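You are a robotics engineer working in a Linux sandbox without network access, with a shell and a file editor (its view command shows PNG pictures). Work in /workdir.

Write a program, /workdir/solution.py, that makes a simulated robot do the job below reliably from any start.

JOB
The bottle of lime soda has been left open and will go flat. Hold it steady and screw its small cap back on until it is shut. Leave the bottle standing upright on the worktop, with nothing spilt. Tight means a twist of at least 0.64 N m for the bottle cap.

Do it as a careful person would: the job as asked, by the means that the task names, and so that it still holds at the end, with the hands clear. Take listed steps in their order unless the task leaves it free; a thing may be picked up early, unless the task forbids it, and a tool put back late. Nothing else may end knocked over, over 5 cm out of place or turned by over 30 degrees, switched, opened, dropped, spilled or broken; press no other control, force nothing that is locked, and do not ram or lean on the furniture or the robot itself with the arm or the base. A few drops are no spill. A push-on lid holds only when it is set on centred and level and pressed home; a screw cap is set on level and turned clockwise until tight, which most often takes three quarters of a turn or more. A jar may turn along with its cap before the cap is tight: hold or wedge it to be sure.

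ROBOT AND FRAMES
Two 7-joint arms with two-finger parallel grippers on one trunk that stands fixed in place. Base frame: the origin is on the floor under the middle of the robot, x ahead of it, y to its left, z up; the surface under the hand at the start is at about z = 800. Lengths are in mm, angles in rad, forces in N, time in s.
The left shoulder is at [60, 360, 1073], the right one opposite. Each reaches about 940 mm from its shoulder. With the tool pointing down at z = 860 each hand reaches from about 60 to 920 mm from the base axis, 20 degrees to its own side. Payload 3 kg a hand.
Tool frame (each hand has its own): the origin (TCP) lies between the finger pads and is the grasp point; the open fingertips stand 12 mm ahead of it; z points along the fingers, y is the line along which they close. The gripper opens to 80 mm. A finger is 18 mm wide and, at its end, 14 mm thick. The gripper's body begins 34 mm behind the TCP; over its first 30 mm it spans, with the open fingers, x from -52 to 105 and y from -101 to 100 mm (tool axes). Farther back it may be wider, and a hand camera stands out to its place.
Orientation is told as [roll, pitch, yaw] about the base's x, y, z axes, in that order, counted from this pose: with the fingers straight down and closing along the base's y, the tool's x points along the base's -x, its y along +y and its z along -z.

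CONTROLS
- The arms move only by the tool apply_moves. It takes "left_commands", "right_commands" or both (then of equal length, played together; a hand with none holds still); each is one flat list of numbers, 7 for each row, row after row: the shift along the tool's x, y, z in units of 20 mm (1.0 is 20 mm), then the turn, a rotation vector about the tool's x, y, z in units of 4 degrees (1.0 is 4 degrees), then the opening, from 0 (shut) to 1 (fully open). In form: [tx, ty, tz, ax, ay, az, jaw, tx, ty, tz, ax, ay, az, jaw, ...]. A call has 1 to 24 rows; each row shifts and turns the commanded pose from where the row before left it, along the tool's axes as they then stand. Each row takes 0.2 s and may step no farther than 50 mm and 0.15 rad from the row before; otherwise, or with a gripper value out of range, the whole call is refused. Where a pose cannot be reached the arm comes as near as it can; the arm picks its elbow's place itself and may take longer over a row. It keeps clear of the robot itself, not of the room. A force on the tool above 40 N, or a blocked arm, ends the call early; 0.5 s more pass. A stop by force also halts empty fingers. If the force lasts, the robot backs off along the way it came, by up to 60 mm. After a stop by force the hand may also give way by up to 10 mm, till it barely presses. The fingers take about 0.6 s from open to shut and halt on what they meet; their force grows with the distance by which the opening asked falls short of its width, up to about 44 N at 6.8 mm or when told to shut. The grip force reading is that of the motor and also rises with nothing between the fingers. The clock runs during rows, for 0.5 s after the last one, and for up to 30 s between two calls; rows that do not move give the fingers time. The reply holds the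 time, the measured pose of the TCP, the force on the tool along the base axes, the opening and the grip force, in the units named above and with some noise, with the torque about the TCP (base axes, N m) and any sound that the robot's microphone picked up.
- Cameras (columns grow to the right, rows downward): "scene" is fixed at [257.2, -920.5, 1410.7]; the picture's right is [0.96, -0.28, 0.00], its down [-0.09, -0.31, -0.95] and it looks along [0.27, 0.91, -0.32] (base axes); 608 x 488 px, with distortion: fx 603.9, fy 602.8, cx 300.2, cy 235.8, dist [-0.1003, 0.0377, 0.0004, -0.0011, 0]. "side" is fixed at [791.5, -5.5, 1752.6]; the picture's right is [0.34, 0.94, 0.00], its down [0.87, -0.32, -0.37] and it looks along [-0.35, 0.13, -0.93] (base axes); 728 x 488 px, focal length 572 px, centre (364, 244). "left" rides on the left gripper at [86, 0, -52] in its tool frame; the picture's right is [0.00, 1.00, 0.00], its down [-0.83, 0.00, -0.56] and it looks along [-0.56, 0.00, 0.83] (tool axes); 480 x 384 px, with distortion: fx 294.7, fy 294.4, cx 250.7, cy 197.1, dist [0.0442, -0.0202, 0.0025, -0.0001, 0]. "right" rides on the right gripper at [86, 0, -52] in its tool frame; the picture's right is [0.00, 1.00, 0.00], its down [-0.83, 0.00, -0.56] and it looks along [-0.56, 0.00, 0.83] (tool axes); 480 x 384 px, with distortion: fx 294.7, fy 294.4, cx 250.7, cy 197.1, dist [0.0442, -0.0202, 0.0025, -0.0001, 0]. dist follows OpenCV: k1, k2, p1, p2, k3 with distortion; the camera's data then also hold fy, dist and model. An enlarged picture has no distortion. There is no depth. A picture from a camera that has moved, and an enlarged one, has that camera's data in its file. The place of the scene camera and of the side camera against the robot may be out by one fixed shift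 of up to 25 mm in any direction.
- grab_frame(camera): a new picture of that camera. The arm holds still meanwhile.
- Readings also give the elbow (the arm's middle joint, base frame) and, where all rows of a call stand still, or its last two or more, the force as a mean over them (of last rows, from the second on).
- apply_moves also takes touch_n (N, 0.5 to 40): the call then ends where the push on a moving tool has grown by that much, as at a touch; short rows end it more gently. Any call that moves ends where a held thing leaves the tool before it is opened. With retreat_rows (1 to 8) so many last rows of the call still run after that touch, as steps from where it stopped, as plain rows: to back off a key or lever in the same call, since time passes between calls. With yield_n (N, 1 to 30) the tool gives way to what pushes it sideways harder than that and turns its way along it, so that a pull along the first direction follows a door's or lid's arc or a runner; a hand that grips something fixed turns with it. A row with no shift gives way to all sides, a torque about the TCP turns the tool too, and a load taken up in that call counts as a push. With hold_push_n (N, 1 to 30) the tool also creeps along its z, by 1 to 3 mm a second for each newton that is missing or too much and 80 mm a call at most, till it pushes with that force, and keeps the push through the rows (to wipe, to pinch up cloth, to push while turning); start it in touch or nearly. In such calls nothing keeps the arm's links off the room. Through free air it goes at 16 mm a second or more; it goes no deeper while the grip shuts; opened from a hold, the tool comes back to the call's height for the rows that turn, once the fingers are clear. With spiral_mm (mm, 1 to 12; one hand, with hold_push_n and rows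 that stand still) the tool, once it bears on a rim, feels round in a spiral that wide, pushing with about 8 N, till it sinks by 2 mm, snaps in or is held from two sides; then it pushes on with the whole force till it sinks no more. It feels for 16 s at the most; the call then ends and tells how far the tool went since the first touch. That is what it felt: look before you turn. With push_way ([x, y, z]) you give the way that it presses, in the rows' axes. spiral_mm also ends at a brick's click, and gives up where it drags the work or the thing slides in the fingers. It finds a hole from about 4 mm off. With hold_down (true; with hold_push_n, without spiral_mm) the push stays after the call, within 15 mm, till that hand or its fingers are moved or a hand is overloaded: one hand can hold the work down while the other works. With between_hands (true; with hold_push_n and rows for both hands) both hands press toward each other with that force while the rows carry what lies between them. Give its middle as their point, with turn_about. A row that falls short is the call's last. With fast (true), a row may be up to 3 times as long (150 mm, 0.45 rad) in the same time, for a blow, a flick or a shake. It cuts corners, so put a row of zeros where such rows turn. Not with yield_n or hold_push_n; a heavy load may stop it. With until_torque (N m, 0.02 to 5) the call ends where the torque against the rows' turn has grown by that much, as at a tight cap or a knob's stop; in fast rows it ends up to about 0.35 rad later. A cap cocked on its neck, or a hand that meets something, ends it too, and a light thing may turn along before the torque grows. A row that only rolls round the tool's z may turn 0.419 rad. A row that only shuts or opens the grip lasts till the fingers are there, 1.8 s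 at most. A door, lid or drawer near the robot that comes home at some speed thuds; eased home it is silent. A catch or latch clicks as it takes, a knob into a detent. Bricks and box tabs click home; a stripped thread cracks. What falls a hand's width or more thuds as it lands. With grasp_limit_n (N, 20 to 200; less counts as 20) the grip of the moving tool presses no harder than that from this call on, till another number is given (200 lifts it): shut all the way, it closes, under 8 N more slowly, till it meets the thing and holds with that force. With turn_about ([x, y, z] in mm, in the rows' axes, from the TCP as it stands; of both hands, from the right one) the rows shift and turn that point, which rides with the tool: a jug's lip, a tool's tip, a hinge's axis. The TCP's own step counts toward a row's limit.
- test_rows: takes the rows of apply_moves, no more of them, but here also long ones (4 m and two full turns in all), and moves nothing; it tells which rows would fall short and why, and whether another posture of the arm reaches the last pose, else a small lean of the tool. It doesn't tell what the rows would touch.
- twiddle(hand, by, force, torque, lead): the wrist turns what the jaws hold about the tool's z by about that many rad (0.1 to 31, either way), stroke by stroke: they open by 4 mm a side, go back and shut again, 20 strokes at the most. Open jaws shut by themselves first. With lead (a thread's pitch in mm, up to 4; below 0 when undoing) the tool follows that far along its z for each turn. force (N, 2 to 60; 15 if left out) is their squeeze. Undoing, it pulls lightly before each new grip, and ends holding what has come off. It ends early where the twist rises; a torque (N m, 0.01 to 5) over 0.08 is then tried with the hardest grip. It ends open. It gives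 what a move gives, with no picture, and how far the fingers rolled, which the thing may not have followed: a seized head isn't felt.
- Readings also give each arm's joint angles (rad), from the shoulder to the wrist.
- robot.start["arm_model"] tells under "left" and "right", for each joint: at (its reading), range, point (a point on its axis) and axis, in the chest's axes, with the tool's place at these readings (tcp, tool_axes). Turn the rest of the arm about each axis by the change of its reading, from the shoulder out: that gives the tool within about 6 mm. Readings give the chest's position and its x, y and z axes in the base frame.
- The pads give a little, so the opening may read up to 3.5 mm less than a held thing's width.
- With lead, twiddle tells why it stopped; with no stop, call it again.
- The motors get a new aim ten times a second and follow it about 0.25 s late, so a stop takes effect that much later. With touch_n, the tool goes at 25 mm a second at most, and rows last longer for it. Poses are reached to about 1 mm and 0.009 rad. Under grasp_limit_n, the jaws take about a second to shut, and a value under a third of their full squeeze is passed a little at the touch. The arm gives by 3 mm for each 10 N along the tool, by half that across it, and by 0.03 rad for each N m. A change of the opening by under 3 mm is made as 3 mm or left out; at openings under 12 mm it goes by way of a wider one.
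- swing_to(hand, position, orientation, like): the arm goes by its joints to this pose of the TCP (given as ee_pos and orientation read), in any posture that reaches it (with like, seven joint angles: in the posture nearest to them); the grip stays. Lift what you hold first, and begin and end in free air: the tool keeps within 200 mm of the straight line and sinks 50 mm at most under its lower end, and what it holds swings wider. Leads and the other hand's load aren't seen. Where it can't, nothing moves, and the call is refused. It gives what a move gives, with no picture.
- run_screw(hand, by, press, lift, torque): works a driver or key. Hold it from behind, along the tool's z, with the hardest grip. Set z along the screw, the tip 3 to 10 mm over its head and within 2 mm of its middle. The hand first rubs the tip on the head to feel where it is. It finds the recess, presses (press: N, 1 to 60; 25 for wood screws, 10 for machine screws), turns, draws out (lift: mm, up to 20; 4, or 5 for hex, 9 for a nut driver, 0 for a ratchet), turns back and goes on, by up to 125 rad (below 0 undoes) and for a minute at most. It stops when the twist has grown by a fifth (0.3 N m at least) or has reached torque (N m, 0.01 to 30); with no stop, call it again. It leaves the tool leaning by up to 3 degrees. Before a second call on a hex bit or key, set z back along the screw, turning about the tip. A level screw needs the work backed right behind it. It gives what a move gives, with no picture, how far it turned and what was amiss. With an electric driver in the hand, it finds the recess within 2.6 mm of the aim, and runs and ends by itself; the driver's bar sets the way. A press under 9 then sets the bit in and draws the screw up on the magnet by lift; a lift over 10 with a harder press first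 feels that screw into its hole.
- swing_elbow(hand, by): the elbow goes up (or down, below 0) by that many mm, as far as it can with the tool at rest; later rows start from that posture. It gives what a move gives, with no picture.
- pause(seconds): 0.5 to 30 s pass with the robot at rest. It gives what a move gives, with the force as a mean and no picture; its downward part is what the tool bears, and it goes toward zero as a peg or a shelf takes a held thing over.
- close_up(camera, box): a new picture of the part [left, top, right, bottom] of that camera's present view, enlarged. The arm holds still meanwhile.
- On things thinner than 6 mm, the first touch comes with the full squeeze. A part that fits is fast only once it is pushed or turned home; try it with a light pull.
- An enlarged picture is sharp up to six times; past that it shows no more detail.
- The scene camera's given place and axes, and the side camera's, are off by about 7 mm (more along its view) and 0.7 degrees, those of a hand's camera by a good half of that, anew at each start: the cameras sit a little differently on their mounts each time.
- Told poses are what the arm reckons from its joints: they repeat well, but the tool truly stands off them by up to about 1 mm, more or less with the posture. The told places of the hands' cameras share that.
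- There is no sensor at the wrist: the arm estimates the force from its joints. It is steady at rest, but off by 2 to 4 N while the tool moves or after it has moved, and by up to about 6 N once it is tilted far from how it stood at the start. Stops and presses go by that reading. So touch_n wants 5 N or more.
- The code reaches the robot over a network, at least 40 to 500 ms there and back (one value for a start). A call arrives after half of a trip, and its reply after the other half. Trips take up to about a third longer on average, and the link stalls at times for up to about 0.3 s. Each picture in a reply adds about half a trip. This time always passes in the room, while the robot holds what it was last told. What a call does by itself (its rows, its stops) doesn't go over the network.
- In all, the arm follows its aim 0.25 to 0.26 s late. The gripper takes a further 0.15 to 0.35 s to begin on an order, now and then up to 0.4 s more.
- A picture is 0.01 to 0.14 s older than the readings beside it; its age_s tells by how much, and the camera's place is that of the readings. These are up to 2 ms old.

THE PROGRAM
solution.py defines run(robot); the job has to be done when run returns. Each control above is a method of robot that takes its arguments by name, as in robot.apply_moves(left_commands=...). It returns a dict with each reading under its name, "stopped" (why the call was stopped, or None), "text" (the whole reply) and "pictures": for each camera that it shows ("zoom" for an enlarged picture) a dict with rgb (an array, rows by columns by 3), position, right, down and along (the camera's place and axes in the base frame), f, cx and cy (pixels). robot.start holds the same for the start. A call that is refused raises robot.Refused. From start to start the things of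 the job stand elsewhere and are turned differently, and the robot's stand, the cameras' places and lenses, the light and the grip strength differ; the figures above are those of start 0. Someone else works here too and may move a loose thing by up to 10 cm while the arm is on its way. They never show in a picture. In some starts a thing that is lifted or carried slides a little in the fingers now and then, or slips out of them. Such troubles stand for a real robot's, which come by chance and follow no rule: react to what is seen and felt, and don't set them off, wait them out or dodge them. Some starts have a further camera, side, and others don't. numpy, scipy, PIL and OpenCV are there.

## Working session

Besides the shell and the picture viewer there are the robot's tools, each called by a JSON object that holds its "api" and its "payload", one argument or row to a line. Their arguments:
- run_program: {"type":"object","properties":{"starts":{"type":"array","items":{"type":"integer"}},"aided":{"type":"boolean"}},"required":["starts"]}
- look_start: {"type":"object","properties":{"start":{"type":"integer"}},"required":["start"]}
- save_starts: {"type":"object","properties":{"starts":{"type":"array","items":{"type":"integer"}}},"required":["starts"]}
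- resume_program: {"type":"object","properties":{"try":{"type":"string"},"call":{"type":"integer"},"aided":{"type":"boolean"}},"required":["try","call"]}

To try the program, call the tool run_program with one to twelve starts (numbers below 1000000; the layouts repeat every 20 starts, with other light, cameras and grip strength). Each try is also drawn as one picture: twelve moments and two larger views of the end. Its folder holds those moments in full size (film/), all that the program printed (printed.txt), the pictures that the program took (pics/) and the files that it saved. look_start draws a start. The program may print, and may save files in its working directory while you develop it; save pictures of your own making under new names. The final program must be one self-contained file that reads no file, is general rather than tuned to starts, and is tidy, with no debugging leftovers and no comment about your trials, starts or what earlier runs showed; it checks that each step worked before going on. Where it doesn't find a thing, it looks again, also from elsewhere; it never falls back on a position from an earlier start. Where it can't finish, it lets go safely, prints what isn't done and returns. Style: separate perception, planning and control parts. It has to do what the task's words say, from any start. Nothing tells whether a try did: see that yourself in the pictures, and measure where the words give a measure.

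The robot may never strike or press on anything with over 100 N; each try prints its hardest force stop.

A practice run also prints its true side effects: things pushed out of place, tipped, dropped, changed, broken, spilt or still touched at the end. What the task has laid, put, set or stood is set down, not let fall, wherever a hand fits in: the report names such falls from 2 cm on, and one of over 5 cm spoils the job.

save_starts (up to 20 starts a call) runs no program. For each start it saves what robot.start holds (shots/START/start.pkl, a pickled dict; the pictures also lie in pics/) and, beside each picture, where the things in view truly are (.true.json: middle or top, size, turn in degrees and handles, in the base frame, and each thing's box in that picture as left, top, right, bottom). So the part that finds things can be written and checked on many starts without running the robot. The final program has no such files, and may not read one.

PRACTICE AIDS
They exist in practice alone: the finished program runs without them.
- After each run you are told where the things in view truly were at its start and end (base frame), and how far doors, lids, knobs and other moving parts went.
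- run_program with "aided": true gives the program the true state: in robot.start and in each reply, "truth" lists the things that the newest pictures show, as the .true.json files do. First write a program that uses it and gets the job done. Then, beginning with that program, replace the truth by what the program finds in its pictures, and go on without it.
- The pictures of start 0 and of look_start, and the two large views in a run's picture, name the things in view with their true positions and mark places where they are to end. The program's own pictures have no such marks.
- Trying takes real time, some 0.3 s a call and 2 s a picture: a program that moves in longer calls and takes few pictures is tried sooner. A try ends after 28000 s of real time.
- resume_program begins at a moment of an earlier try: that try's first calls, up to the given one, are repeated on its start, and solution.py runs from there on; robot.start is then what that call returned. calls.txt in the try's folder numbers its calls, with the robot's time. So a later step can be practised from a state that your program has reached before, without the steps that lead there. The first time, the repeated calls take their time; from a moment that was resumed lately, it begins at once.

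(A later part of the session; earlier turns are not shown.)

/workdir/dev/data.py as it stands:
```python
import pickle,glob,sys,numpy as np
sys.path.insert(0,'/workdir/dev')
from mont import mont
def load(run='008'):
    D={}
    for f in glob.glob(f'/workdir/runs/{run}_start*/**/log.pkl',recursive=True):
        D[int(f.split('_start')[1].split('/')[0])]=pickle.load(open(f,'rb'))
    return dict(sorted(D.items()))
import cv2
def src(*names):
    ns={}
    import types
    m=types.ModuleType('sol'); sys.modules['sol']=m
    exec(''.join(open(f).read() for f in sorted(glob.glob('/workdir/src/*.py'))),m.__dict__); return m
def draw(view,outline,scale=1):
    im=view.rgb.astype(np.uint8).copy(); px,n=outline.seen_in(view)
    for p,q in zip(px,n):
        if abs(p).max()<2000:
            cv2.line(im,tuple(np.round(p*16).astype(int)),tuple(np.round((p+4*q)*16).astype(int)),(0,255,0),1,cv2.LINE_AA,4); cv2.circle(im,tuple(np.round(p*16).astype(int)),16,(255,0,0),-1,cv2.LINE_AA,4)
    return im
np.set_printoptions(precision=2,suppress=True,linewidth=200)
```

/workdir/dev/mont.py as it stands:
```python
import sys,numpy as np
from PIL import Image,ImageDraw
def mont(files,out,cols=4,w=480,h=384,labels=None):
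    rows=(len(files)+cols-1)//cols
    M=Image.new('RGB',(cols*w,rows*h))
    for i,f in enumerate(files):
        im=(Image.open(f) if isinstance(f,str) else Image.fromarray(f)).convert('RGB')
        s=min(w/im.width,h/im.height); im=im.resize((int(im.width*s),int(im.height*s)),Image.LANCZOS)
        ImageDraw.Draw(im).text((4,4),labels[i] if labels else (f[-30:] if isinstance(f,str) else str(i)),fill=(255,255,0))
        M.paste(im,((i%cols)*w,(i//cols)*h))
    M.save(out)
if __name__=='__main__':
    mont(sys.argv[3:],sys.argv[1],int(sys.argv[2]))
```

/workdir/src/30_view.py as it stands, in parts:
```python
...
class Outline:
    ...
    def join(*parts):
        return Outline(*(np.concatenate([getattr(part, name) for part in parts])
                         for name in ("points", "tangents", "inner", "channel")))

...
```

View /workdir/runs/054_start200048/film.png

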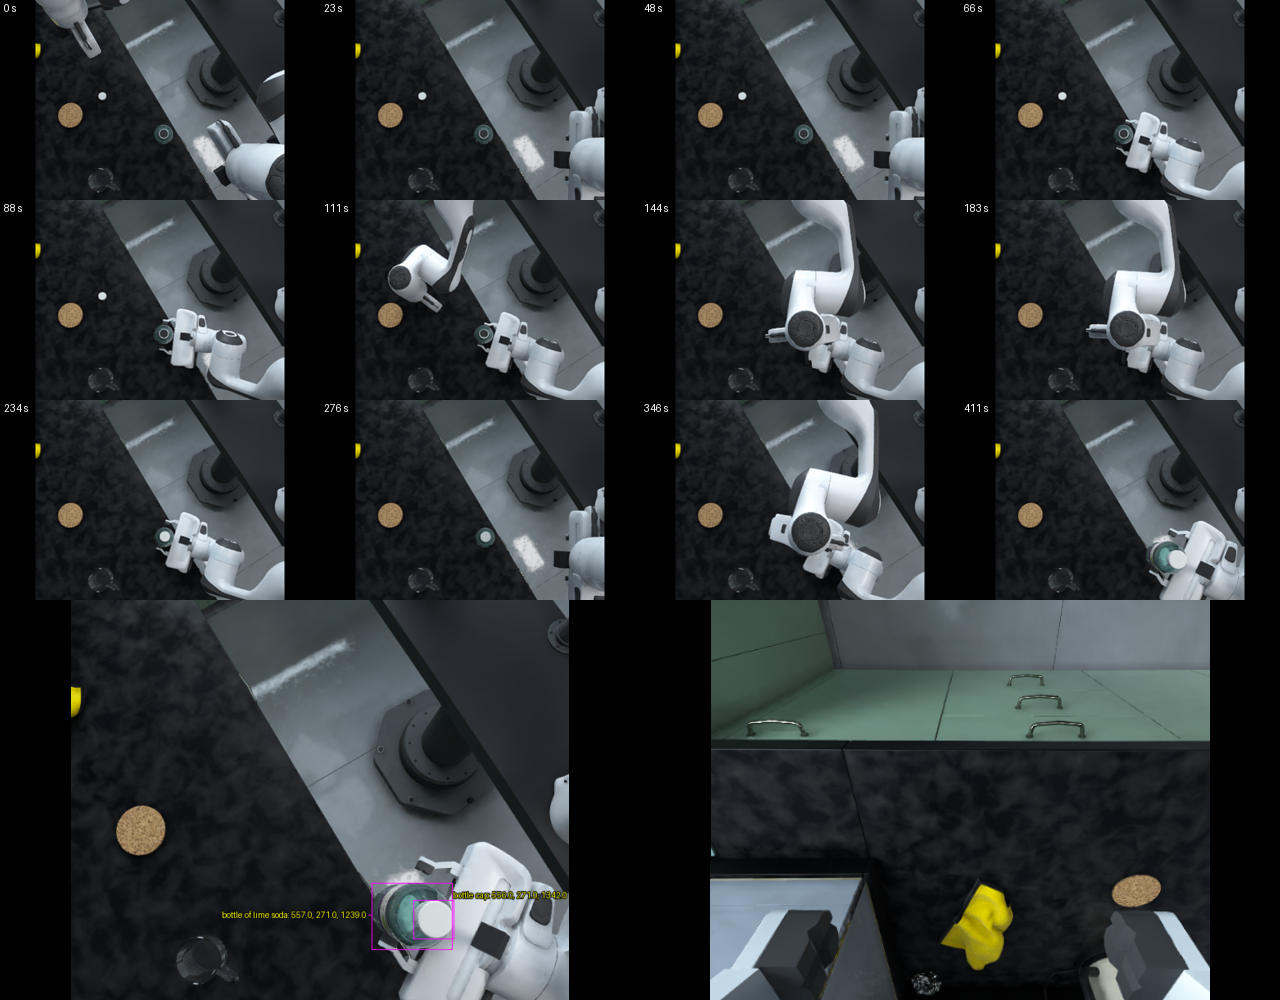

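```bash
cd /workdir; cat > dev/hold.py <<'E'
# usage: hold.py RUNDIR hand first last
from data import *
L=pickle.load(open(f'/workdir/runs/{sys.argv[1]}/log.pkl','rb')); h=sys.argv[2]; o='right' if h=='left' else 'left'; a,b=map(int,sys.argv[3:5]); n=0; last=None
for e in L['log']:
    if e['kind']=='fit': continue
    n+=1
    if not a<=n<=b: continue
    r,kw=e['reply'],e['kw']
    if h+'_grip_width' not in r: continue
    who='<'.join([w for w in e['who'] if w not in('call','play','picture','view','<listcomp>','<dictcomp>','attempt','run')][:2])
    if who.startswith(('settle','part_view')): continue
    if len(sys.argv)>5 and who=='roll<tare': continue
    print(n,r['time'],who,'| hold',r[h+'_ee_pos'],'F',r[h+'_contact_force'],'Tz',r[h+'_ft_torque'][2],'w',r[h+'_grip_width'],r[h+'_gripper_force'],'| turn z',r[o+'_ee_pos'][2],'F',r[o+'_contact_force'])
E
python3 dev/hold.py 054_start200048 left 52 134 s; python3 dev/hold.py 054_start200048 left 210 274 s
```

```text
52 61.7 move<approach_bottle | hold [561.5, 221.1, 888.0] F [-2.6, 1.1, -1.4] Tz -0.01 w 80.0 0.1 | turn z 1220.2 F [0.8, -1.2, 1.3]
55 65.8 move<approach_bottle | hold [598.3, 179.5, 888.0] F [-2.5, 0.4, 0.3] Tz -0.06 w 80.0 0.1 | turn z 1220.1 F [1.4, -0.6, 0.7]
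56 68.5 grip<grip_bottle | hold [598.2, 179.6, 888.2] F [-2.4, 0.1, 0.6] Tz -0.02 w 57.9 16.8 | turn z 1220.0 F [1.2, -0.8, 0.6]
57 69.6 grip<grip_bottle | hold [598.2, 179.6, 888.2] F [-2.7, 0.0, 0.6] Tz -0.02 w 57.6 16.7 | turn z 1220.0 F [1.3, -0.7, 0.6]
58 71.5 grip<release_bottle | hold [598.2, 179.6, 888.2] F [-2.5, 0.3, 0.5] Tz -0.04 w 79.7 0.0 | turn z 1220.0 F [1.3, -0.9, 0.6]
59 72.5 grip<release_bottle | hold [598.2, 179.6, 888.2] F [-2.4, 0.2, 0.4] Tz -0.05 w 79.7 0.1 | turn z 1220.0 F [1.2, -0.8, 0.5]
60 74.4 move<grip_bottle | hold [598.7, 179.7, 887.5] F [-2.3, -0.8, 0.1] Tz 0.1 w 79.7 0.1 | turn z 1220.0 F [1.7, -2.3, 0.7]
61 76.8 grip<grip_bottle | hold [598.8, 179.8, 887.7] F [-2.3, -0.8, 0.2] Tz 0.08 w 58.9 17.6 | turn z 1220.0 F [1.7, -2.2, 0.7]
62 77.9 grip<grip_bottle | hold [598.7, 179.8, 887.7] F [-2.4, -0.7, 0.1] Tz 0.13 w 58.9 17.4 | turn z 1220.0 F [1.7, -2.2, 0.6]
63 79.4 grip<release_bottle | hold [598.7, 179.7, 887.7] F [-2.3, -1.1, -0.1] Tz 0.13 w 80.0 0.1 | turn z 1220.0 F [2.0, -2.0, 0.8]
64 80.5 grip<release_bottle | hold [598.7, 179.8, 887.7] F [-2.5, -1.1, 0.1] Tz 0.14 w 80.0 0.1 | turn z 1220.0 F [1.7, -2.3, 0.7]
65 83.2 move<grip_bottle | hold [597.9, 179.4, 888.0] F [-2.5, -1.1, 0.8] Tz 0.16 w 80.0 0.1 | turn z 1220.0 F [1.7, -2.2, 0.6]
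66 85.6 grip<grip_bottle | hold [597.9, 179.6, 888.1] F [-2.2, -1.0, 0.7] Tz 0.12 w 58.9 16.4 | turn z 1220.0 F [1.7, -2.1, 0.8]
67 86.7 grip<grip_bottle | hold [597.9, 179.6, 888.1] F [-2.2, -1.4, 0.9] Tz 0.14 w 58.9 16.9 | turn z 1220.0 F [1.8, -2.1, 0.7]
68 88.2 grip<release_bottle | hold [597.9, 179.5, 888.1] F [-2.5, -1.1, 0.7] Tz 0.13 w 79.7 0.0 | turn z 1220.0 F [1.8, -2.1, 0.7]
69 89.3 grip<release_bottle | hold [597.9, 179.5, 888.1] F [-2.5, -1.0, 0.8] Tz 0.11 w 79.7 0.0 | turn z 1220.0 F [1.6, -2.0, 0.7]
70 90.9 move<grip_bottle | hold [598.0, 178.9, 887.8] F [-3.1, 0.3, -0.2] Tz 0.0 w 79.7 0.2 | turn z 1220.0 F [1.9, -2.2, 0.8]
71 93.4 grip<grip_bottle | hold [598.1, 179.2, 888.0] F [-2.9, 0.5, -0.3] Tz -0.03 w 57.3 16.5 | turn z 1220.0 F [1.7, -2.2, 0.7]
72 94.5 grip<grip_bottle | hold [598.1, 179.2, 888.0] F [-2.7, 0.7, -0.4] Tz 0.0 w 57.3 16.2 | turn z 1220.0 F [1.7, -2.3, 0.7]
73 95.5 move<hold_bottle | hold [598.5, 179.4, 888.0] F [-3.6, 0.5, -0.7] Tz 0.02 w 57.0 18.0 | turn z 1220.0 F [1.8, -2.0, 0.8]
74 99.4 swing<approach_cap | hold [598.6, 179.3, 887.9] F [-3.6, 0.7, -0.4] Tz 0.09 w 57.0 18.6 | turn z 1220.0 F [1.8, -2.7, 1.4]
75 101.5 move<approach_cap | hold [598.6, 179.3, 887.9] F [-3.4, -0.4, -0.1] Tz 0.03 w 57.0 17.6 | turn z 1064.5 F [1.9, -1.0, 1.0]
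76 103.1 move<approach_cap | hold [598.6, 179.3, 888.0] F [-3.6, -0.5, 0.6] Tz 0.06 w 57.0 17.7 | turn z 934.9 F [1.2, -3.0, 2.2]
79 106.6 move<approach_cap | hold [598.6, 179.3, 888.0] F [-3.5, 0.3, 0.1] Tz 0.05 w 57.0 17.3 | turn z 854.6 F [1.5, -2.8, 3.4]
82 110.4 move<grip_cap | hold [598.5, 179.3, 887.9] F [-3.0, -0.2, 0.2] Tz 0.06 w 57.0 17.7 | turn z 821.4 F [-1.3, -2.8, 3.1]
83 111.5 move<grip_cap | hold [598.5, 179.3, 887.9] F [-3.1, -0.1, 0.0] Tz 0.0 w 57.0 17.7 | turn z 822.8 F [-0.2, -2.1, 2.4]
84 112.9 feel<grip_cap | hold [598.5, 179.3, 887.9] F [-2.4, -1.1, 0.1] Tz 0.02 w 57.0 17.6 | turn z 814.3 F [0.3, -0.8, 1.9]
85 115.0 grip<shut_on_cap | hold [598.6, 179.3, 887.9] F [-3.0, 0.1, 0.1] Tz 0.01 w 57.0 18.0 | turn z 814.6 F [0.3, -0.8, 1.8]
86 116.0 grip<shut_on_cap | hold [598.6, 179.3, 887.9] F [-2.8, -0.2, 0.1] Tz 0.0 w 57.0 17.8 | turn z 814.5 F [0.5, -0.9, 2.0]
87 118.8 move<draw_back | hold [598.6, 179.3, 887.9] F [-3.2, -0.3, 0.0] Tz 0.07 w 57.0 17.5 | turn z 1064.3 F [1.8, -2.3, 1.7]
88 122.2 move<hover_over_neck | hold [598.6, 179.2, 888.0] F [-1.8, -0.2, -0.3] Tz 0.03 w 57.0 17.4 | turn z 1064.2 F [-0.5, -3.2, 1.0]
91 125.9 move<seat_cap | hold [598.6, 179.3, 887.9] F [-2.1, -0.7, -0.3] Tz 0.03 w 57.0 17.9 | turn z 1038.2 F [-0.8, -2.1, 0.2]
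94 129.1 move<seat_cap | hold [598.6, 179.3, 887.9] F [-2.6, 0.0, -0.4] Tz 0.02 w 57.0 17.5 | turn z 1032.7 F [-0.3, -1.2, 2.0]
95 131.9 feel<seat_cap | hold [598.6, 179.3, 887.9] F [-2.7, 0.0, -0.1] Tz 0.04 w 57.0 17.6 | turn z 1021.3 F [-0.8, -1.5, 1.8]
96 135.2 roll<seat_cap | hold [598.5, 179.2, 887.9] F [-2.9, 0.1, -0.4] Tz 0.08 w 57.0 17.6 | turn z 1020.7 F [3.2, -1.5, 6.2]
97 137.5 grip<wind_up | hold [598.6, 179.2, 887.9] F [-3.0, -0.3, -0.6] Tz 0.06 w 57.0 17.7 | turn z 1020.7 F [1.9, -1.3, 2.4]
98 138.6 grip<wind_up | hold [598.6, 179.2, 887.9] F [-3.1, -0.4, -0.5] Tz 0.06 w 57.0 17.6 | turn z 1020.7 F [1.8, -1.3, 2.4]
99 139.6 move<wind_up | hold [598.6, 179.2, 887.9] F [-3.0, -0.5, -0.4] Tz 0.08 w 57.0 17.7 | turn z 1021.9 F [1.9, -1.2, 2.3]
100 140.7 move<wind_up | hold [598.6, 179.2, 887.9] F [-3.0, -0.7, -0.4] Tz 0.08 w 57.0 17.8 | turn z 1022.8 F [1.8, -1.5, 1.0]
101 144.1 roll<wind_up | hold [598.5, 179.4, 887.9] F [-3.3, -1.6, 0.3] Tz 0.12 w 57.0 17.7 | turn z 1023.4 F [0.1, -3.2, 0.0]
102 145.1 move<wind_up | hold [598.5, 179.4, 887.9] F [-1.9, -1.3, -0.6] Tz 0.1 w 57.0 17.9 | turn z 1020.6 F [0.7, -3.4, 1.4]
108 152.3 grip<shut_on_cap | hold [598.5, 179.5, 887.9] F [-2.3, -0.9, -0.7] Tz 0.05 w 57.0 17.3 | turn z 1020.5 F [0.7, 0.3, 2.4]
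109 153.4 grip<shut_on_cap | hold [598.5, 179.5, 887.9] F [-2.7, -0.8, -0.8] Tz 0.05 w 57.0 17.6 | turn z 1020.5 F [0.8, 0.4, 2.4]
110 154.5 roll<tighten | hold [598.5, 179.4, 887.9] F [-2.1, -0.8, -0.7] Tz 0.01 w 57.0 17.2 | turn z 1020.5 F [1.0, -1.2, 2.7]
111 155.6 roll<tighten | hold [598.5, 179.4, 887.9] F [-2.1, -1.1, -0.7] Tz 0.01 w 57.0 18.0 | turn z 1020.5 F [0.1, -1.8, 1.2]
112 156.6 roll<tighten | hold [598.5, 179.4, 887.9] F [-2.5, -0.8, -0.7] Tz 0.03 w 57.0 17.6 | turn z 1020.5 F [0.7, -2.8, 1.4]
113 157.7 roll<tighten | hold [598.5, 179.4, 887.9] F [-1.8, -1.0, -0.7] Tz -0.01 w 57.0 17.7 | turn z 1020.5 F [0.7, -2.5, 0.0]
114 164.2 roll<turn_stroke | hold [598.2, 179.3, 887.9] F [-4.4, -1.7, 1.1] Tz 0.08 w 57.3 17.9 | turn z 1019.5 F [3.3, -1.5, 0.4]
115 168.8 roll<turn_stroke | hold [598.2, 179.6, 888.1] F [-6.3, 1.2, 0.4] Tz 0.05 w 57.3 18.4 | turn z 1018.9 F [4.1, -4.1, -0.2]
116 171.1 grip<wind_up | hold [598.6, 179.8, 888.0] F [-2.7, 2.1, 0.3] Tz 0.1 w 57.3 17.7 | turn z 1019.9 F [0.6, -2.1, 2.4]
117 172.1 grip<wind_up | hold [598.6, 179.8, 887.9] F [-2.5, 2.2, 0.4] Tz 0.08 w 57.3 18.2 | turn z 1020.0 F [0.6, -2.2, 2.6]
118 173.2 move<wind_up | hold [598.4, 179.7, 887.9] F [-2.5, 1.9, 0.2] Tz 0.06 w 57.3 17.8 | turn z 1022.0 F [1.3, -2.1, -0.8]
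119 176.4 roll<wind_up | hold [598.3, 179.7, 887.9] F [-2.9, 1.9, 0.3] Tz -0.07 w 57.0 17.2 | turn z 1022.2 F [3.0, -2.2, -0.3]
120 177.6 move<wind_up | hold [598.4, 179.7, 887.9] F [-2.8, 1.2, -0.2] Tz -0.05 w 57.0 17.4 | turn z 1018.3 F [1.3, -1.2, 0.2]
126 184.4 grip<shut_on_cap | hold [598.4, 179.6, 887.9] F [-2.8, 1.1, -0.1] Tz -0.05 w 57.0 17.8 | turn z 1018.1 F [2.0, -1.6, -0.1]
127 185.4 grip<shut_on_cap | hold [598.4, 179.6, 887.9] F [-2.8, 1.0, -0.2] Tz -0.03 w 57.0 18.1 | turn z 1018.1 F [2.1, -1.6, -0.2]
128 186.5 roll<tighten | hold [598.5, 179.6, 887.9] F [-2.6, 1.3, -0.2] Tz -0.03 w 57.0 17.9 | turn z 1018.1 F [1.1, -2.2, -0.6]
129 188.3 roll<tighten | hold [598.5, 179.4, 887.9] F [-2.6, 0.9, -0.2] Tz -0.08 w 57.0 17.7 | turn z 1018.0 F [0.3, -3.3, -1.7]
130 189.3 roll<tighten | hold [598.8, 179.4, 888.0] F [-2.2, 0.5, 0.3] Tz -0.08 w 57.0 17.7 | turn z 1018.1 F [1.9, -1.4, -1.9]
131 190.4 roll<tighten | hold [598.7, 179.4, 888.1] F [-2.4, 1.1, 0.8] Tz -0.08 w 57.0 18.0 | turn z 1018.1 F [0.2, -3.7, -2.6]
132 198.2 roll<turn_stroke | hold [598.8, 179.4, 888.3] F [-2.2, 1.1, 3.0] Tz -0.01 w 57.3 18.1 | turn z 1017.4 F [0.4, -2.8, -3.1]
133 202.8 roll<turn_stroke | hold [599.0, 179.1, 888.7] F [-2.4, 0.5, 3.8] Tz 0.06 w 59.2 22.0 | turn z 1016.7 F [-1.3, -1.6, -5.9]
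134 205.9 grip<lift_off | hold [598.3, 179.2, 887.8] F [-4.3, -1.2, -0.6] Tz 0.1 w 60.5 23.3 | turn z 1014.7 F [-1.1, -2.8, 0.0]
210 312.5 grip<release_bottle | hold [599.4, 191.7, 888.4] F [-2.0, 0.6, -0.6] Tz 0.03 w 80.0 0.1 | turn z 1220.2 F [-1.2, -1.3, 0.7]
211 313.5 grip<release_bottle | hold [599.4, 191.7, 888.4] F [-2.1, 0.7, -0.7] Tz 0.06 w 80.0 0.1 | turn z 1220.2 F [-1.4, -1.4, 0.6]
212 315.2 move<grip_bottle | hold [599.9, 191.6, 887.2] F [-2.1, -0.3, -1.5] Tz 0.05 w 80.0 0.0 | turn z 1220.2 F [-1.0, -1.7, 0.2]
213 317.7 grip<grip_bottle | hold [599.8, 191.8, 887.2] F [-2.0, -0.2, -1.5] Tz 0.0 w 59.2 17.4 | turn z 1220.2 F [-1.0, -1.8, 0.2]
214 318.7 grip<grip_bottle | hold [599.8, 191.8, 887.2] F [-2.3, -0.5, -1.5] Tz 0.03 w 59.2 16.8 | turn z 1220.2 F [-0.9, -1.7, 0.1]
215 320.2 grip<release_bottle | hold [599.8, 191.8, 887.2] F [-2.0, -0.2, -1.4] Tz 0.03 w 80.0 0.0 | turn z 1220.2 F [-1.0, -1.8, 0.1]
216 321.3 grip<release_bottle | hold [599.8, 191.8, 887.2] F [-2.1, -0.3, -1.3] Tz 0.05 w 80.0 0.1 | turn z 1220.2 F [-1.0, -1.7, 0.2]
217 324.0 move<grip_bottle | hold [598.7, 191.3, 888.6] F [-2.6, 0.2, -1.1] Tz -0.05 w 80.0 0.0 | turn z 1220.2 F [-1.1, -2.1, 0.8]
218 326.0 grip<grip_bottle | hold [598.7, 191.3, 888.8] F [-2.9, 0.3, 0.3] Tz -0.06 w 59.2 13.4 | turn z 1220.2 F [-1.3, -2.0, 0.7]
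219 327.1 grip<grip_bottle | hold [598.7, 191.3, 888.8] F [-3.3, -0.2, -0.6] Tz -0.05 w 58.2 16.9 | turn z 1220.2 F [-1.1, -2.2, 1.0]
220 328.6 grip<release_bottle | hold [598.7, 191.4, 888.8] F [-2.8, 0.1, -1.0] Tz -0.03 w 80.0 0.2 | turn z 1220.2 F [-1.2, -2.1, 0.8]
221 329.6 grip<release_bottle | hold [598.7, 191.4, 888.8] F [-2.8, 0.1, -1.1] Tz -0.04 w 80.0 0.1 | turn z 1220.2 F [-1.2, -2.3, 0.8]
222 330.9 move<grip_bottle | hold [598.9, 190.9, 887.6] F [-2.7, -0.3, -0.5] Tz 0.04 w 80.0 0.1 | turn z 1220.2 F [-1.4, -2.3, 0.8]
223 333.3 grip<grip_bottle | hold [599.1, 191.0, 887.8] F [-2.8, 0.0, -0.5] Tz 0.03 w 57.6 17.0 | turn z 1220.2 F [-1.1, -2.2, 1.0]
224 334.4 grip<grip_bottle | hold [599.0, 191.0, 887.8] F [-3.2, -0.1, -0.6] Tz 0.05 w 57.3 17.9 | turn z 1220.2 F [-1.1, -2.2, 0.9]
225 336.1 move<hold_bottle | hold [598.4, 191.9, 888.0] F [-1.6, 2.6, 0.9] Tz 0.02 w 57.3 17.5 | turn z 1220.2 F [-1.4, -2.0, 0.9]
226 339.4 swing<set_cap_on | hold [598.5, 191.3, 888.1] F [-3.5, 0.7, -0.7] Tz 0.0 w 57.3 17.4 | turn z 1219.5 F [1.2, -2.7, 0.9]
227 341.9 move<hover_over_neck | hold [598.4, 191.4, 888.0] F [-2.1, 0.5, -0.6] Tz -0.04 w 57.3 17.5 | turn z 1064.2 F [-2.1, -0.5, 0.2]
230 345.6 grip<wind_up | hold [598.4, 191.5, 888.0] F [-2.3, 0.5, -0.6] Tz -0.03 w 57.3 17.6 | turn z 1064.1 F [-2.2, -0.2, 0.3]
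231 346.7 grip<wind_up | hold [598.4, 191.4, 888.0] F [-2.4, 0.9, -0.7] Tz 0.01 w 57.3 17.5 | turn z 1064.1 F [-2.3, -0.4, 0.4]
232 348.3 move<wind_up | hold [598.4, 191.4, 888.0] F [-2.3, 0.9, -0.5] Tz 0.0 w 57.3 17.8 | turn z 1019.2 F [0.1, -1.7, 2.4]
233 351.0 roll<wind_up | hold [598.5, 191.4, 888.1] F [-2.5, 1.1, -0.7] Tz 0.02 w 57.3 17.9 | turn z 1018.9 F [-0.2, -1.1, 1.6]
234 352.1 move<wind_up | hold [598.4, 191.5, 888.0] F [-2.7, 0.5, -0.8] Tz -0.02 w 57.3 17.1 | turn z 1014.8 F [0.8, -0.9, 3.3]
240 359.4 grip<shut_on_cap | hold [598.4, 191.5, 888.1] F [-2.9, 0.9, -0.6] Tz -0.01 w 57.3 17.3 | turn z 1015.1 F [0.8, -1.8, 1.0]
241 360.5 grip<shut_on_cap | hold [598.4, 191.5, 888.1] F [-2.4, 0.9, -0.6] Tz -0.03 w 57.3 17.7 | turn z 1015.1 F [0.8, -1.8, 0.9]
242 361.6 roll<tighten | hold [598.4, 191.5, 888.1] F [-2.3, 0.5, -0.8] Tz 0.0 w 57.3 17.5 | turn z 1015.1 F [-2.4, 0.1, 1.2]
243 362.7 roll<tighten | hold [598.5, 191.4, 888.1] F [-2.7, 0.6, -0.7] Tz -0.02 w 57.3 17.9 | turn z 1015.0 F [0.4, -1.8, 2.6]
244 363.8 roll<tighten | hold [598.5, 191.4, 888.1] F [-2.3, 0.5, -0.8] Tz -0.02 w 57.3 18.0 | turn z 1015.0 F [-0.1, -2.0, 1.4]
245 364.9 roll<tighten | hold [598.6, 191.4, 888.1] F [-1.4, 0.1, -1.0] Tz -0.04 w 57.3 17.0 | turn z 1015.0 F [-0.3, -0.6, 4.2]
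246 366.8 roll<turn_stroke | hold [598.4, 189.4, 888.1] F [-2.6, -4.4, 0.7] Tz 0.07 w 60.8 34.5 | turn z 1015.1 F [-3.3, 1.4, 1.0]
247 368.4 grip<lift_off | hold [598.3, 191.1, 888.0] F [-3.1, -1.1, 0.6] Tz 0.09 w 61.4 23.1 | turn z 1014.4 F [-0.6, 0.5, 0.4]
248 370.2 grip<lift_off | hold [598.4, 191.3, 888.0] F [-1.7, -1.6, -0.2] Tz 0.04 w 61.8 19.4 | turn z 1014.5 F [-0.5, 0.3, 0.6]
249 372.3 feel<lift_off | hold [598.4, 191.3, 888.0] F [-2.6, -0.1, 0.1] Tz 0.09 w 62.1 20.3 | turn z 1043.9 F [1.0, -2.7, 0.1]
250 373.5 move<draw_back | hold [598.4, 191.3, 888.0] F [-3.3, 0.3, 0.8] Tz 0.1 w 62.1 21.4 | turn z 1063.4 F [0.9, -2.2, -0.5]
251 376.3 roll<hover_over_neck | hold [598.4, 191.4, 888.0] F [-3.3, 0.4, -0.3] Tz 0.11 w 62.7 23.1 | turn z 1064.2 F [0.0, -1.7, -0.5]
252 379.2 move<hover_over_neck | hold [598.4, 191.5, 888.0] F [-3.5, -0.3, 0.6] Tz 0.13 w 62.7 19.8 | turn z 1064.5 F [0.6, -0.1, -1.1]
255 383.2 grip<stand_back | hold [598.3, 191.5, 888.0] F [-2.9, -0.2, -1.5] Tz 0.1 w 63.0 20.7 | turn z 1064.3 F [0.8, -0.2, -1.1]
256 384.4 grip<stand_back | hold [598.3, 191.5, 888.0] F [-3.4, 0.7, -0.8] Tz 0.09 w 63.4 21.1 | turn z 1064.3 F [0.8, -0.4, -1.0]
257 386.5 move<rise | hold [598.3, 191.5, 888.0] F [-3.2, 0.0, 1.3] Tz 0.07 w 63.4 21.8 | turn z 1219.5 F [0.5, -2.1, 1.3]
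258 389.6 swing<wait_at | hold [598.4, 191.4, 888.0] F [-2.7, 0.7, -0.6] Tz -0.02 w 63.4 22.5 | turn z 1219.7 F [1.9, -0.8, 2.2]
259 391.5 grip<release_bottle | hold [598.0, 191.2, 888.2] F [-2.8, -1.0, -0.2] Tz 0.04 w 76.5 0.0 | turn z 1219.7 F [1.9, -1.0, 2.1]
260 392.6 grip<release_bottle | hold [598.1, 191.5, 888.2] F [-3.3, 0.1, 1.2] Tz 0.07 w 76.8 0.0 | turn z 1219.8 F [1.7, -0.9, 2.3]
261 393.6 grip<release_bottle | hold [598.1, 191.5, 888.2] F [-3.5, 1.0, 1.9] Tz 0.01 w 77.1 0.0 | turn z 1219.8 F [2.0, -0.8, 2.2]
262 394.7 grip<release_bottle | hold [598.1, 191.5, 888.2] F [-3.6, 1.0, 2.0] Tz 0.02 w 77.4 0.1 | turn z 1219.8 F [1.8, -0.8, 2.2]
263 395.9 grip<release_bottle | hold [598.1, 191.5, 888.2] F [-5.5, 3.3, 5.5] Tz -0.02 w 77.8 0.0 | turn z 1219.8 F [2.0, -1.0, 2.2]
264 396.9 grip<release_bottle | hold [598.1, 191.5, 888.2] F [-1.2, -0.6, -1.4] Tz 0.0 w 78.1 0.1 | turn z 1219.8 F [1.8, -0.7, 2.4]
265 398.0 grip<release_bottle | hold [598.1, 191.6, 888.2] F [-2.7, 1.1, 1.4] Tz -0.02 w 78.1 0.1 | turn z 1219.8 F [1.7, -0.7, 2.3]
266 399.1 grip<release_bottle | hold [598.1, 191.6, 888.3] F [-3.1, 1.1, 2.4] Tz 0.03 w 78.4 0.0 | turn z 1219.8 F [1.8, -0.6, 2.2]
267 400.1 grip<release_bottle | hold [597.9, 191.7, 888.2] F [-2.7, 1.0, 1.9] Tz 0.01 w 78.7 0.1 | turn z 1219.8 F [2.0, -0.7, 2.2]
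268 401.2 grip<release_bottle | hold [597.9, 191.8, 888.2] F [-2.5, 1.2, 1.6] Tz 0.0 w 79.0 0.1 | turn z 1219.8 F [1.7, -0.8, 2.3]
269 402.9 move<drags_bottle | hold [582.9, 215.8, 888.6] F [-1.5, -1.9, 3.4] Tz 0.05 w 80.0 2.6 | turn z 1219.7 F [1.8, -1.0, 2.1]
272 406.6 move<back_off | hold [552.3, 262.7, 888.3] F [-0.8, -3.2, -0.4] Tz 0.1 w 80.0 2.3 | turn z 1219.8 F [1.3, -1.8, 2.5]
273 409.1 move<draw_back | hold [552.0, 263.7, 1062.5] F [-2.3, -0.4, -5.9] Tz 0.0 w 80.0 2.2 | turn z 1219.8 F [1.4, -2.1, 2.3]
274 411.1 move<rise | hold [551.5, 264.6, 1220.2] F [-3.4, -0.4, -6.2] Tz 0.02 w 80.0 2.4 | turn z 1219.7 F [0.6, -2.0, 1.7]
```

```bash
cd /workdir; cat dev/x30.py; cat dev/xlib.py | head -40; head -5 runs/054_start200048/calls.txt; sed -n 128,136p runs/054_start200048/calls.txt | cut -c1-200; ls runs | tr '\n' ' ' | cut -c1-6000
```

```text
def state(h,tag=''):
    r=h.call('grab_frame',camera='scene'); t=r.get('truth') or []; t=t['things'] if isinstance(t,dict) else t
    b=[x for x in t if 'bottle o' in x['name']]
    rel=(np.array(b[0]['centre'])-h.place)@h.axes if b else None
    print(tag,'w %.1f f %.1f'%(h.width,h.reading('gripper_force')),'F',h.reading('contact_force')@h.axes,'bottle in tool',rel,b and (b[0]['yaw'],b[0]['tilt']))
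def zoom_scene(h,name,cam='scene',half=45):
    p=h.call('grab_frame',camera=cam)['pictures'][cam]
    l=(h.place-np.array(p['position']))@np.array([p['right'],p['down'],p['along']]).T
    c=l[:2]/l[2]*p['f']+[p['cx'],p['cy']]
    z=h.call('close_up',camera=cam,box=[c[0]-half*1.25,c[1]-half,c[0]+half*1.25,c[1]+half])['pictures']['zoom']
    cv2.imwrite(name,np.asarray(z['rgb'])[...,::-1])
def truth_of(h):
    r=h.call('grab_frame',camera='scene'); t=r.get('truth') or []; t=t['things'] if isinstance(t,dict) else t
    return {x['name'][:8]:x for x in t}
def twist_test(turner,holder,edge,steps=16,**opt):
    g=Gauge(turner,holder); wind_up(turner,edge,1); g.tare(); shut_on_cap(turner); out=[]; ws=[]
    for k in range(steps):
        turner.roll(0.04,0.04,**opt); out.append(int(100*g.twist)); ws.append(holder.width)
    turner.grip(LOOSE_GRIP)
    return '%s w %.1f %.1f %.1f'%(' '.join(map(str,out)),ws[0],max(ws),holder.width)
def rel_of(h):
    b=truth_of(h)['bottle o']; return b,((np.array(b['centre'])-h.place)@h.axes)[1:]
def stress(robot,forces,K,seed=0):
    job=Job(robot); turner,h=sorted(job.hands,key=lambda x:x.is_level); rng=np.random.default_rng(seed)
    edge=turner.place-CAP_BELOW*UP; turner.grip(LOOSE_GRIP)
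    h0=bearing(h.axes[:,2]); foot=at_height(edge,800); h.grip(1.0)
    for f in forces:
      line=[]
      for k in range(K):
        b,rel=rel_of(h); foot=at_height(b['centre'],800); edge=at_height(foot,edge[2])
        h.move(*side_pose(foot,HOLD_HEIGHT,h0+rng.uniform(-.26,.26),rng.uniform(-1,1)),stride=25,within=0.8)
        h.grip(0.0,f); w0=h.width
        if turner.roll_room(1)<1.0: wind_up(turner,edge,1)
        turner.move(edge+CAP_BELOW*UP,within=1.); shut_on_cap(turner); p=turner.place; ws=[]
        d=3.0*way(rng.uniform(0,6.28))+1.5*UP
        turner.play(turner.steps_to(p+d,turner.axes,2.)); ws.append(h.width)
        turner.roll(0.5,0.05); ws.append(h.width)
        turner.play(turner.steps_to(p-d*[1,1,0],turner.axes,2.)); ws.append(h.width)
        turner.grip(LOOSE_GRIP); ws.append(h.width)
        h.grip(1.0); b,rel=rel_of(h); line.append('%.0f'%(max(ws)))
        if h.width<78.8 or abs(rel[0])>5:
            print(f,' '.join(line),'WEDGED',w0,ws,h.width,rel); return job,turner,h,edge
      print(f,' '.join(line),'free')

np.set_printoptions(precision=2, suppress=True, linewidth=200)
def things(r):
    t = r.get('truth') or []
    return {x['name']: x for x in (t['things'] if isinstance(t, dict) else t)}
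def resume(robot):
    readings = dict(robot.start); pics = {}
    for n in HANDS:
        r = robot.grab_frame(camera=n); pics.update(r['pictures']); readings.update(r)
    readings['pictures'] = pics
    if 'arm_model' not in readings: readings['arm_model'] = ARM
    hands = [Hand(robot, readings, n) for n in HANDS]
    for h in hands: h.opening = 1.0 if h.width > 76 else 0.0
    return hands
def tell(hand, tag='', cam='scene'):
    t = things(hand.call('grab_frame', camera=cam))
    print(tag, hand.readings['time'], hand.place, 'F', hand.reading('contact_force'), 'w', hand.width, hand.reading('gripper_force'),
          [(n[7:10], x['centre'], x['yaw'], x['tilt']) for n, x in t.items() if 'bottle' in n])
1 1.2 s apply_moves
2 3.1 s swing_to
3 4.7 s swing_to
4 6.0 s pause
5 6.4 s grab_frame
128 186.5 s apply_moves
129 188.3 s apply_moves
130 189.3 s apply_moves
131 190.4 s apply_moves
132 198.2 s apply_moves
133 202.8 s apply_moves
134 205.9 s apply_moves
135 207.0 s apply_moves
136 209.1 s apply_moves
002_start15 003_start15 004_start15 005_start15 006_start15 007_start15 008_start0 008_start13 008_start14 008_start16 008_start17 008_start18 008_start2 008_start4 008_start6 008_start8 009_start15 010_start1 010_start15 011_start1 011_start15 012_start1 012_start15 013_start1 014_start1 015_start1 015_start15 015_start6 016_start0 016_start1 016_start15 016_start2 016_start4 016_start8 017_start0 017_start1 017_start15 017_start2 017_start4 017_start8 018_start0 018_start1 018_start15 018_start2 018_start4 018_start8 019_start10 019_start11 019_start12 019_start3 019_start5 019_start6 019_start7 019_start9 020_start3 021_start3 022_start9 023_start9 024_start9 025_start9 026_start10 026_start13 026_start3 026_start9 027_start0 028_start3 029_start14 029_start15 029_start16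 029_start17 029_start18 029_start19 029_start3 029_start6 030_start0 030_start19 031_start19 031_start21 032_start3 033_start22 033_start24 033_start25 033_start27 033_start28 033_start31 033_start32 033_start40 034_start41 034_start42 034_start43 034_start44 034_start45 034_start46 034_start47 034_start48 034_start49 034_start50 035_start51 035_start52 035_start53 035_start54 035_start55 035_start56 035_start57 035_start58 035_start59 035_start60 036_start1003 036_start10910 036_start12013 036_start13116 036_start2106 036_start3209 036_start4312 036_start5415 036_start6518 036_start7601 036_start8704 036_start9807 037_start10910 037_start6518 037_start9807 041_start6518 042_start6518 043_start6518 044_start6518 045_start6518 046_start9807 047_start9807 048_start9807 049_start9807 050_start6518 051_start6518 052_start9807 053_start9807 054_start10910 054_start200027 054_start200045 054_start200048 054_start6518 054_start9807 
```

```bash
cd /workdir; cat > dev/w1.py <<'E'
from data import *
import os
for d in sorted(os.listdir('/workdir/runs')):
    f=f'/workdir/runs/{d}/log.pkl'
    if not os.path.exists(f) or int(d[:3])<16: continue
    try: L=pickle.load(open(f,'rb'))
    except Exception as e: continue
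    if not isinstance(L,dict) or 'log' not in L: continue
    seq=[]; 
    for e in L['log']+[None]:
        if e is not None and e.get('kind')!='call': continue
        ins=e is not None and 'screw_cap' in e.get('who',[])
        if ins and e['name']=='apply_moves':
            t='left' if 'left_commands' in e['kw'] else 'right'; h='right' if t=='left' else 'left'; r=e['reply']
            seq.append((r[h+'_grip_width'],r[h+'_gripper_force'],*r[h+'_contact_force'],r[t+'_contact_force'][2],'until_torque' in e['kw'],bool(r['stopped'])))
        elif not ins and seq:
            s=np.array(seq,float); seq=[]
            dF=s[:,2:5]-s[0,2:5]; st=np.flatnonzero(s[:,7])
            print(d,'w0 %.1f f0 %.0f  dw max %.1f end %.1f'%(s[0,0],s[0,1],s[:,0].max()-s[0,0],s[-1,0]-s[0,0]),'lat %.1f up %.1f down %.1f'%(np.hypot(dF[:,0],dF[:,1]).max(),dF[:,2].max(),dF[:,2].min()),'dw at stops',s[st,0]-s[0,0])
E
python3 dev/w1.py
```

```text
017_start1 w0 55.4 f0 31  dw max 4.4 end 4.4 lat 6.5 up 3.9 down 0.0 dw at stops [0.]
017_start15 w0 57.5 f0 33  dw max 6.9 end 6.9 lat 4.3 up 4.7 down -1.7 dw at stops [0.  5.7]
017_start2 w0 56.1 f0 34  dw max 0.0 end 0.0 lat 3.9 up 0.3 down -1.5 dw at stops [0.]
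018_start0 w0 58.3 f0 21  dw max 0.3 end -0.2 lat 4.7 up 3.7 down 0.0 dw at stops [0.]
018_start1 w0 58.7 f0 21  dw max 0.0 end -1.8 lat 3.9 up 1.1 down -1.0 dw at stops [0. 0.]
018_start15 w0 58.9 f0 22  dw max 0.0 end -1.2 lat 1.9 up 2.9 down -1.7 dw at stops [-1.4]
018_start2 w0 57.3 f0 21  dw max 0.2 end 0.0 lat 3.4 up 1.8 down -0.9 dw at stops [0.]
018_start4 w0 58.7 f0 22  dw max 0.0 end -1.1 lat 2.8 up 1.4 down -1.5 dw at stops [0.]
018_start8 w0 58.8 f0 22  dw max 0.1 end 0.1 lat 2.3 up 3.7 down -0.1 dw at stops [ 0.  -0.1 -0.1]
019_start11 w0 56.0 f0 25  dw max 0.1 end 0.0 lat 3.2 up 1.4 down -0.3 dw at stops [0.]
019_start12 w0 56.7 f0 23  dw max 0.0 end 0.0 lat 2.8 up 4.0 down -1.3 dw at stops [0.]
019_start5 w0 58.5 f0 24  dw max 0.0 end -1.6 lat 2.8 up 0.1 down -2.7 dw at stops [ 0.  -0.4]
019_start6 w0 58.0 f0 24  dw max 0.0 end -1.4 lat 2.8 up 0.0 down -2.6 dw at stops [ 0.  -0.2]
019_start7 w0 56.3 f0 24  dw max 0.0 end 0.0 lat 4.3 up 1.0 down -1.7 dw at stops [0.]
019_start9 w0 58.0 f0 24  dw max 3.2 end 3.2 lat 4.0 up 1.7 down -1.2 dw at stops [0.]
026_start10 w0 57.5 f0 20  dw max 0.0 end -0.8 lat 2.5 up 4.1 down -1.3 dw at stops [-0.5]
026_start13 w0 56.2 f0 21  dw max 0.4 end 0.4 lat 3.2 up 3.2 down -0.5 dw at stops [0.4]
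026_start9 w0 56.7 f0 20  dw max 0.0 end -0.3 lat 4.4 up 0.1 down -6.6 dw at stops [-0.3]
028_start3 w0 56.8 f0 23  dw max 0.0 end 0.0 lat 5.0 up 3.8 down -0.9 dw at stops [0.]
029_start14 w0 56.4 f0 23  dw max 0.2 end 0.0 lat 3.0 up 2.2 down -0.7 dw at stops [0.2]
029_start15 w0 57.5 f0 20  dw max 0.2 end 0.2 lat 4.1 up 0.8 down -2.8 dw at stops [0.]
029_start16 w0 56.6 f0 21  dw max 0.0 end 0.0 lat 3.7 up 2.5 down -0.5 dw at stops [0.]
029_start17 w0 57.8 f0 20  dw max 0.0 end -0.2 lat 3.7 up 0.9 down -1.6 dw at stops [-0.2]
029_start18 w0 57.8 f0 21  dw max 0.0 end 0.0 lat 3.9 up 4.5 down -0.1 dw at stops [0.]
029_start19 w0 56.9 f0 21  dw max 0.0 end 0.0 lat 3.5 up 3.2 down -1.9 dw at stops [-0.3]
029_start6 w0 56.8 f0 21  dw max 0.2 end 0.2 lat 3.1 up 3.3 down -0.6 dw at stops [0.  0.2]
030_start0 w0 57.2 f0 21  dw max 0.0 end 0.0 lat 2.6 up 4.3 down -0.3 dw at stops [0.]
030_start0 w0 57.0 f0 24  dw max 0.0 end -0.3 lat 2.2 up 0.8 down -0.8 dw at stops [0.]
030_start19 w0 56.6 f0 21  dw max 0.0 end 0.0 lat 3.3 up 3.0 down -2.8 dw at stops [0.]
030_start19 w0 56.2 f0 25  dw max 1.1 end 1.1 lat 2.8 up 1.0 down -1.7 dw at stops [0.]
031_start19 w0 56.6 f0 20  dw max 0.3 end 0.0 lat 2.9 up 3.5 down -0.9 dw at stops [0.3]
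031_start19 w0 56.9 f0 20  dw max 0.0 end 0.0 lat 2.2 up 0.9 down -0.2 dw at stops []
031_start21 w0 57.6 f0 21  dw max 0.4 end 0.4 lat 3.3 up 3.2 down 0.0 dw at stops [0.]
031_start21 w0 58.0 f0 21  dw max 0.0 end 0.0 lat 2.3 up 1.2 down -0.1 dw at stops []
032_start3 w0 57.2 f0 23  dw max 0.0 end -0.4 lat 2.3 up 4.2 down -0.7 dw at stops [-0.4]
033_start22 w0 57.4 f0 22  dw max 0.0 end -0.4 lat 3.7 up 3.2 down -0.2 dw at stops [-0.4]
033_start24 w0 56.8 f0 23  dw max 0.1 end -0.1 lat 2.8 up 2.0 down -1.2 dw at stops [-0.1]
033_start25 w0 57.4 f0 19  dw max 0.2 end 0.2 lat 2.9 up 3.1 down -0.1 dw at stops [0.2]
033_start27 w0 56.7 f0 20  dw max 0.0 end 0.0 lat 3.5 up 3.8 down -2.4 dw at stops [0.]
033_start28 w0 57.0 f0 19  dw max 0.0 end 0.0 lat 2.1 up 4.5 down -0.1 dw at stops [0.]
033_start31 w0 57.5 f0 21  dw max 0.0 end 0.0 lat 2.8 up 3.8 down -1.1 dw at stops []
033_start32 w0 57.8 f0 20  dw max 0.0 end 0.0 lat 2.1 up 3.4 down -1.5 dw at stops [0.]
033_start40 w0 56.5 f0 22  dw max 0.0 end 0.0 lat 4.3 up 1.8 down -2.2 dw at stops []
037_start6518 w0 57.1 f0 20  dw max 0.0 end -0.3 lat 5.2 up 3.9 down -0.9 dw at stops [-0.3]
037_start9807 w0 56.8 f0 21  dw max 0.3 end 0.0 lat 3.0 up 3.7 down -0.1 dw at stops []
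054_start10910 w0 57.8 f0 17  dw max 0.2 end 0.2 lat 3.9 up 6.0 down -0.2 dw at stops [-0.2]
054_start200027 w0 57.1 f0 16  dw max 0.3 end 0.0 lat 5.4 up 4.7 down -2.3 dw at stops [0.]
054_start200045 w0 57.7 f0 17  dw max 0.0 end 0.0 lat 3.1 up 1.3 down -1.6 dw at stops [0.]
054_start200048 w0 57.0 f0 18  dw max 2.2 end 2.2 lat 3.6 up 4.4 down -0.2 dw at stops []
054_start200048 w0 57.3 f0 18  dw max 3.5 end 3.5 lat 4.9 up 1.3 down -0.4 dw at stops [3.5]
054_start6518 w0 57.4 f0 18  dw max 0.0 end 0.0 lat 3.3 up 3.4 down -0.3 dw at stops [0. 0.]
054_start9807 w0 57.7 f0 17  dw max 0.0 end -0.3 lat 3.0 up 3.7 down -1.1 dw at stops [0.]
```

```bash
cd /workdir; cat dev/x31.py | head -30; git status 2>/dev/null | head -3; grep -n "BOTTLE_GRIP =" src/70_job.py; python3 - <<'E'
import pickle
L=pickle.load(open('runs/054_start200048/log.pkl','rb'))
c=[e for e in L['log'] if e['kind']=='call']
print(c[131]['reply']['text']); print(c[131]['reply'].keys()); print(c[132]['reply']['text']);print(c[133]['reply']['text']); print(c[245]['reply']['text'])
E
```

```text
def _run(robot):
    r=stress(robot,(20,24,28,32),14)
    if r:
        job,turner,h,edge=r; b,rel=rel_of(h)
        turner.move(at_height(b['centre'],edge[2]+CAP_BELOW),within=1.); shut_on_cap(turner)
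        turner.feel(turner.place-8*UP,force=20.,stride=1.)
        for name,d in (('side',[0,np.sign(rel[0])*3,0]),)*3+(('back',[0,0,-4]),)*4:
            s=h.play([(np.array(d,float)/2,np.zeros(3))]*2); state(h,name+' '+str(s)[:30])
        turner.grip(LOOSE_GRIP); state(h,'let go')
80:BOTTLE_GRIP = 20.0      # a harder squeeze digs into the thin wall
time: 198.2
left_ee_pos: [598.8, 179.4, 888.3]
left_orientation: [2.623, 1.565, -1.37]
left_contact_force: [-2.2, 1.1, 3.0]
left_ft_torque: [-0.38, -0.33, -0.01]
left_grip_width: 57.3
left_gripper_force: 18.1
left_joint angles: [-0.838, 0.721, 0.883, 2.374, 2.149, 0.993, -0.091]
left_elbow: [272.8, 502.0, 1275.9]
right_ee_pos: [600.5, 177.5, 1017.4]
right_orientation: [0.002, 0.0, 1.578]
right_contact_force: [0.4, -2.8, -3.1]
right_ft_torque: [0.01, 0.26, -0.06]
right_grip_width: 30.1
right_gripper_force: 47.0
right_joint angles: [0.632, 0.803, 0.262, 1.025, -0.192, 1.337, -0.717]
right_elbow: [276.1, -176.0, 1235.1]
right joints allow a turn about the tool's z of: [2.967, -3.142]
chest position: [0.0, -0.3, 1073.0]
chest axes: [[1.0, 0.0001, 0.0], [-0.0001, 1.0, 0.0002], [0.0, -0.0002, 1.0]]
dict_keys(['stopped', 'text', 'time', 'left_ee_pos', 'left_orientation', 'left_contact_force', 'left_ft_torque', 'left_grip_width', 'left_gripper_force', 'left_joint angles', 'left_elbow', 'right_ee_pos', 'right_orientation', 'right_contact_force', 'right_ft_torque', 'right_grip_width', 'right_gripper_force', 'right_joint angles', 'right_elbow', "right joints allow a turn about the tool's z of", 'chest position', 'chest axes', 'pictures'])
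time: 202.8
left_ee_pos: [599.0, 179.1, 888.7]
left_orientation: [2.13, 1.562, -1.866]
left_contact_force: [-2.4, 0.5, 3.8]
left_ft_torque: [-0.37, -0.39, 0.06]
left_grip_width: 59.2
left_gripper_force: 22.0
left_joint angles: [-0.838, 0.721, 0.885, 2.372, 2.149, 0.991, -0.086]
left_elbow: [273.1, 501.1, 1276.1]
right_ee_pos: [601.0, 178.4, 1016.7]
right_orientation: [-0.005, 0.002, -0.316]
right_contact_force: [-1.3, -1.6, -5.9]
right_ft_torque: [0.04, -0.15, -0.02]
right_grip_width: 30.1
right_gripper_force: 47.1
right_joint angles: [0.794, 0.798, -0.019, 1.011, 0.012, 1.339, 1.094]
right_elbow: [260.0, -159.1, 1235.0]
right joints allow a turn about the tool's z of: [1.047, -4.887]
chest position: [0.1, -0.1, 1073.0]
chest axes: [[1.0, 0.0, -0.0001], [0.0, 1.0, 0.0], [0.0001, 0.0, 1.0]]
time: 205.9
left_ee_pos: [598.3, 179.2, 887.8]
left_orientation: [-3.062, 1.571, -0.773]
left_contact_force: [-4.3, -1.2, -0.6]
left_mean force: [-2.99, -0.88, -0.49]
left_ft_torque: [-0.2, -0.39, 0.1]
left_grip_width: 60.5
left_gripper_force: 23.3
left_joint angles: [-0.836, 0.719, 0.883, 2.374, 2.149, 0.991, -0.093]
left_elbow: [273.1, 501.1, 1276.1]
right_ee_pos: [600.5, 178.5, 1014.7]
right_orientation: [-0.005, 0.002, -0.316]
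right_contact_force: [-1.1, -2.8, 0.0]
right_mean force: [-1.74, -2.15, -0.34]
right_ft_torque: [0.19, -0.09, 0.13]
right_grip_width: 48.0
right_gripper_force: 0.0
right_joint angles: [0.794, 0.796, -0.017, 1.021, 0.012, 1.332, 1.094]
right_elbow: [260.0, -159.1, 1235.0]
right joints allow a turn about the tool's z of: [1.047, -4.887]
chest position: [0.0, -0.1, 1073.0]
chest axes: [[1.0, 0.0, 0.0], [0.0, 1.0, 0.0], [0.0, 0.0, 1.0]]
time: 366.8
left_ee_pos: [598.4, 189.4, 888.1]
left_orientation: [0.34, 1.566, 2.472]
left_contact_force: [-2.6, -4.4, 0.7]
left_ft_torque: [0.07, 0.04, 0.07]
left_grip_width: 60.8
left_gripper_force: 34.5
left_joint angles: [-0.906, 0.771, 0.916, 2.321, 1.869, 0.923, 0.063]
left_elbow: [270.1, 521.0, 1265.1]
right_ee_pos: [598.7, 191.9, 1015.1]
right_orientation: [0.002, 0.0, -2.674]
right_contact_force: [-3.3, 1.4, 1.0]
right_ft_torque: [0.2, -0.01, -0.04]
right_grip_width: 30.4
right_gripper_force: 46.7
right_joint angles: [0.557, 0.885, 0.459, 0.934, -0.358, 1.388, -2.683]
right_elbow: [288.0, -175.0, 1215.9]
right joints allow a turn about the tool's z of: [5.061, -1.047]
chest position: [0.0, -0.0, 1073.0]
chest axes: [[1.0, 0.0, 0.0], [0.0, 1.0, -0.0001], [0.0, 0.0001, 1.0]]
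stopped in row 6 (right hand): the torque grew by the amount asked; the commanded pose is now the measured one
```

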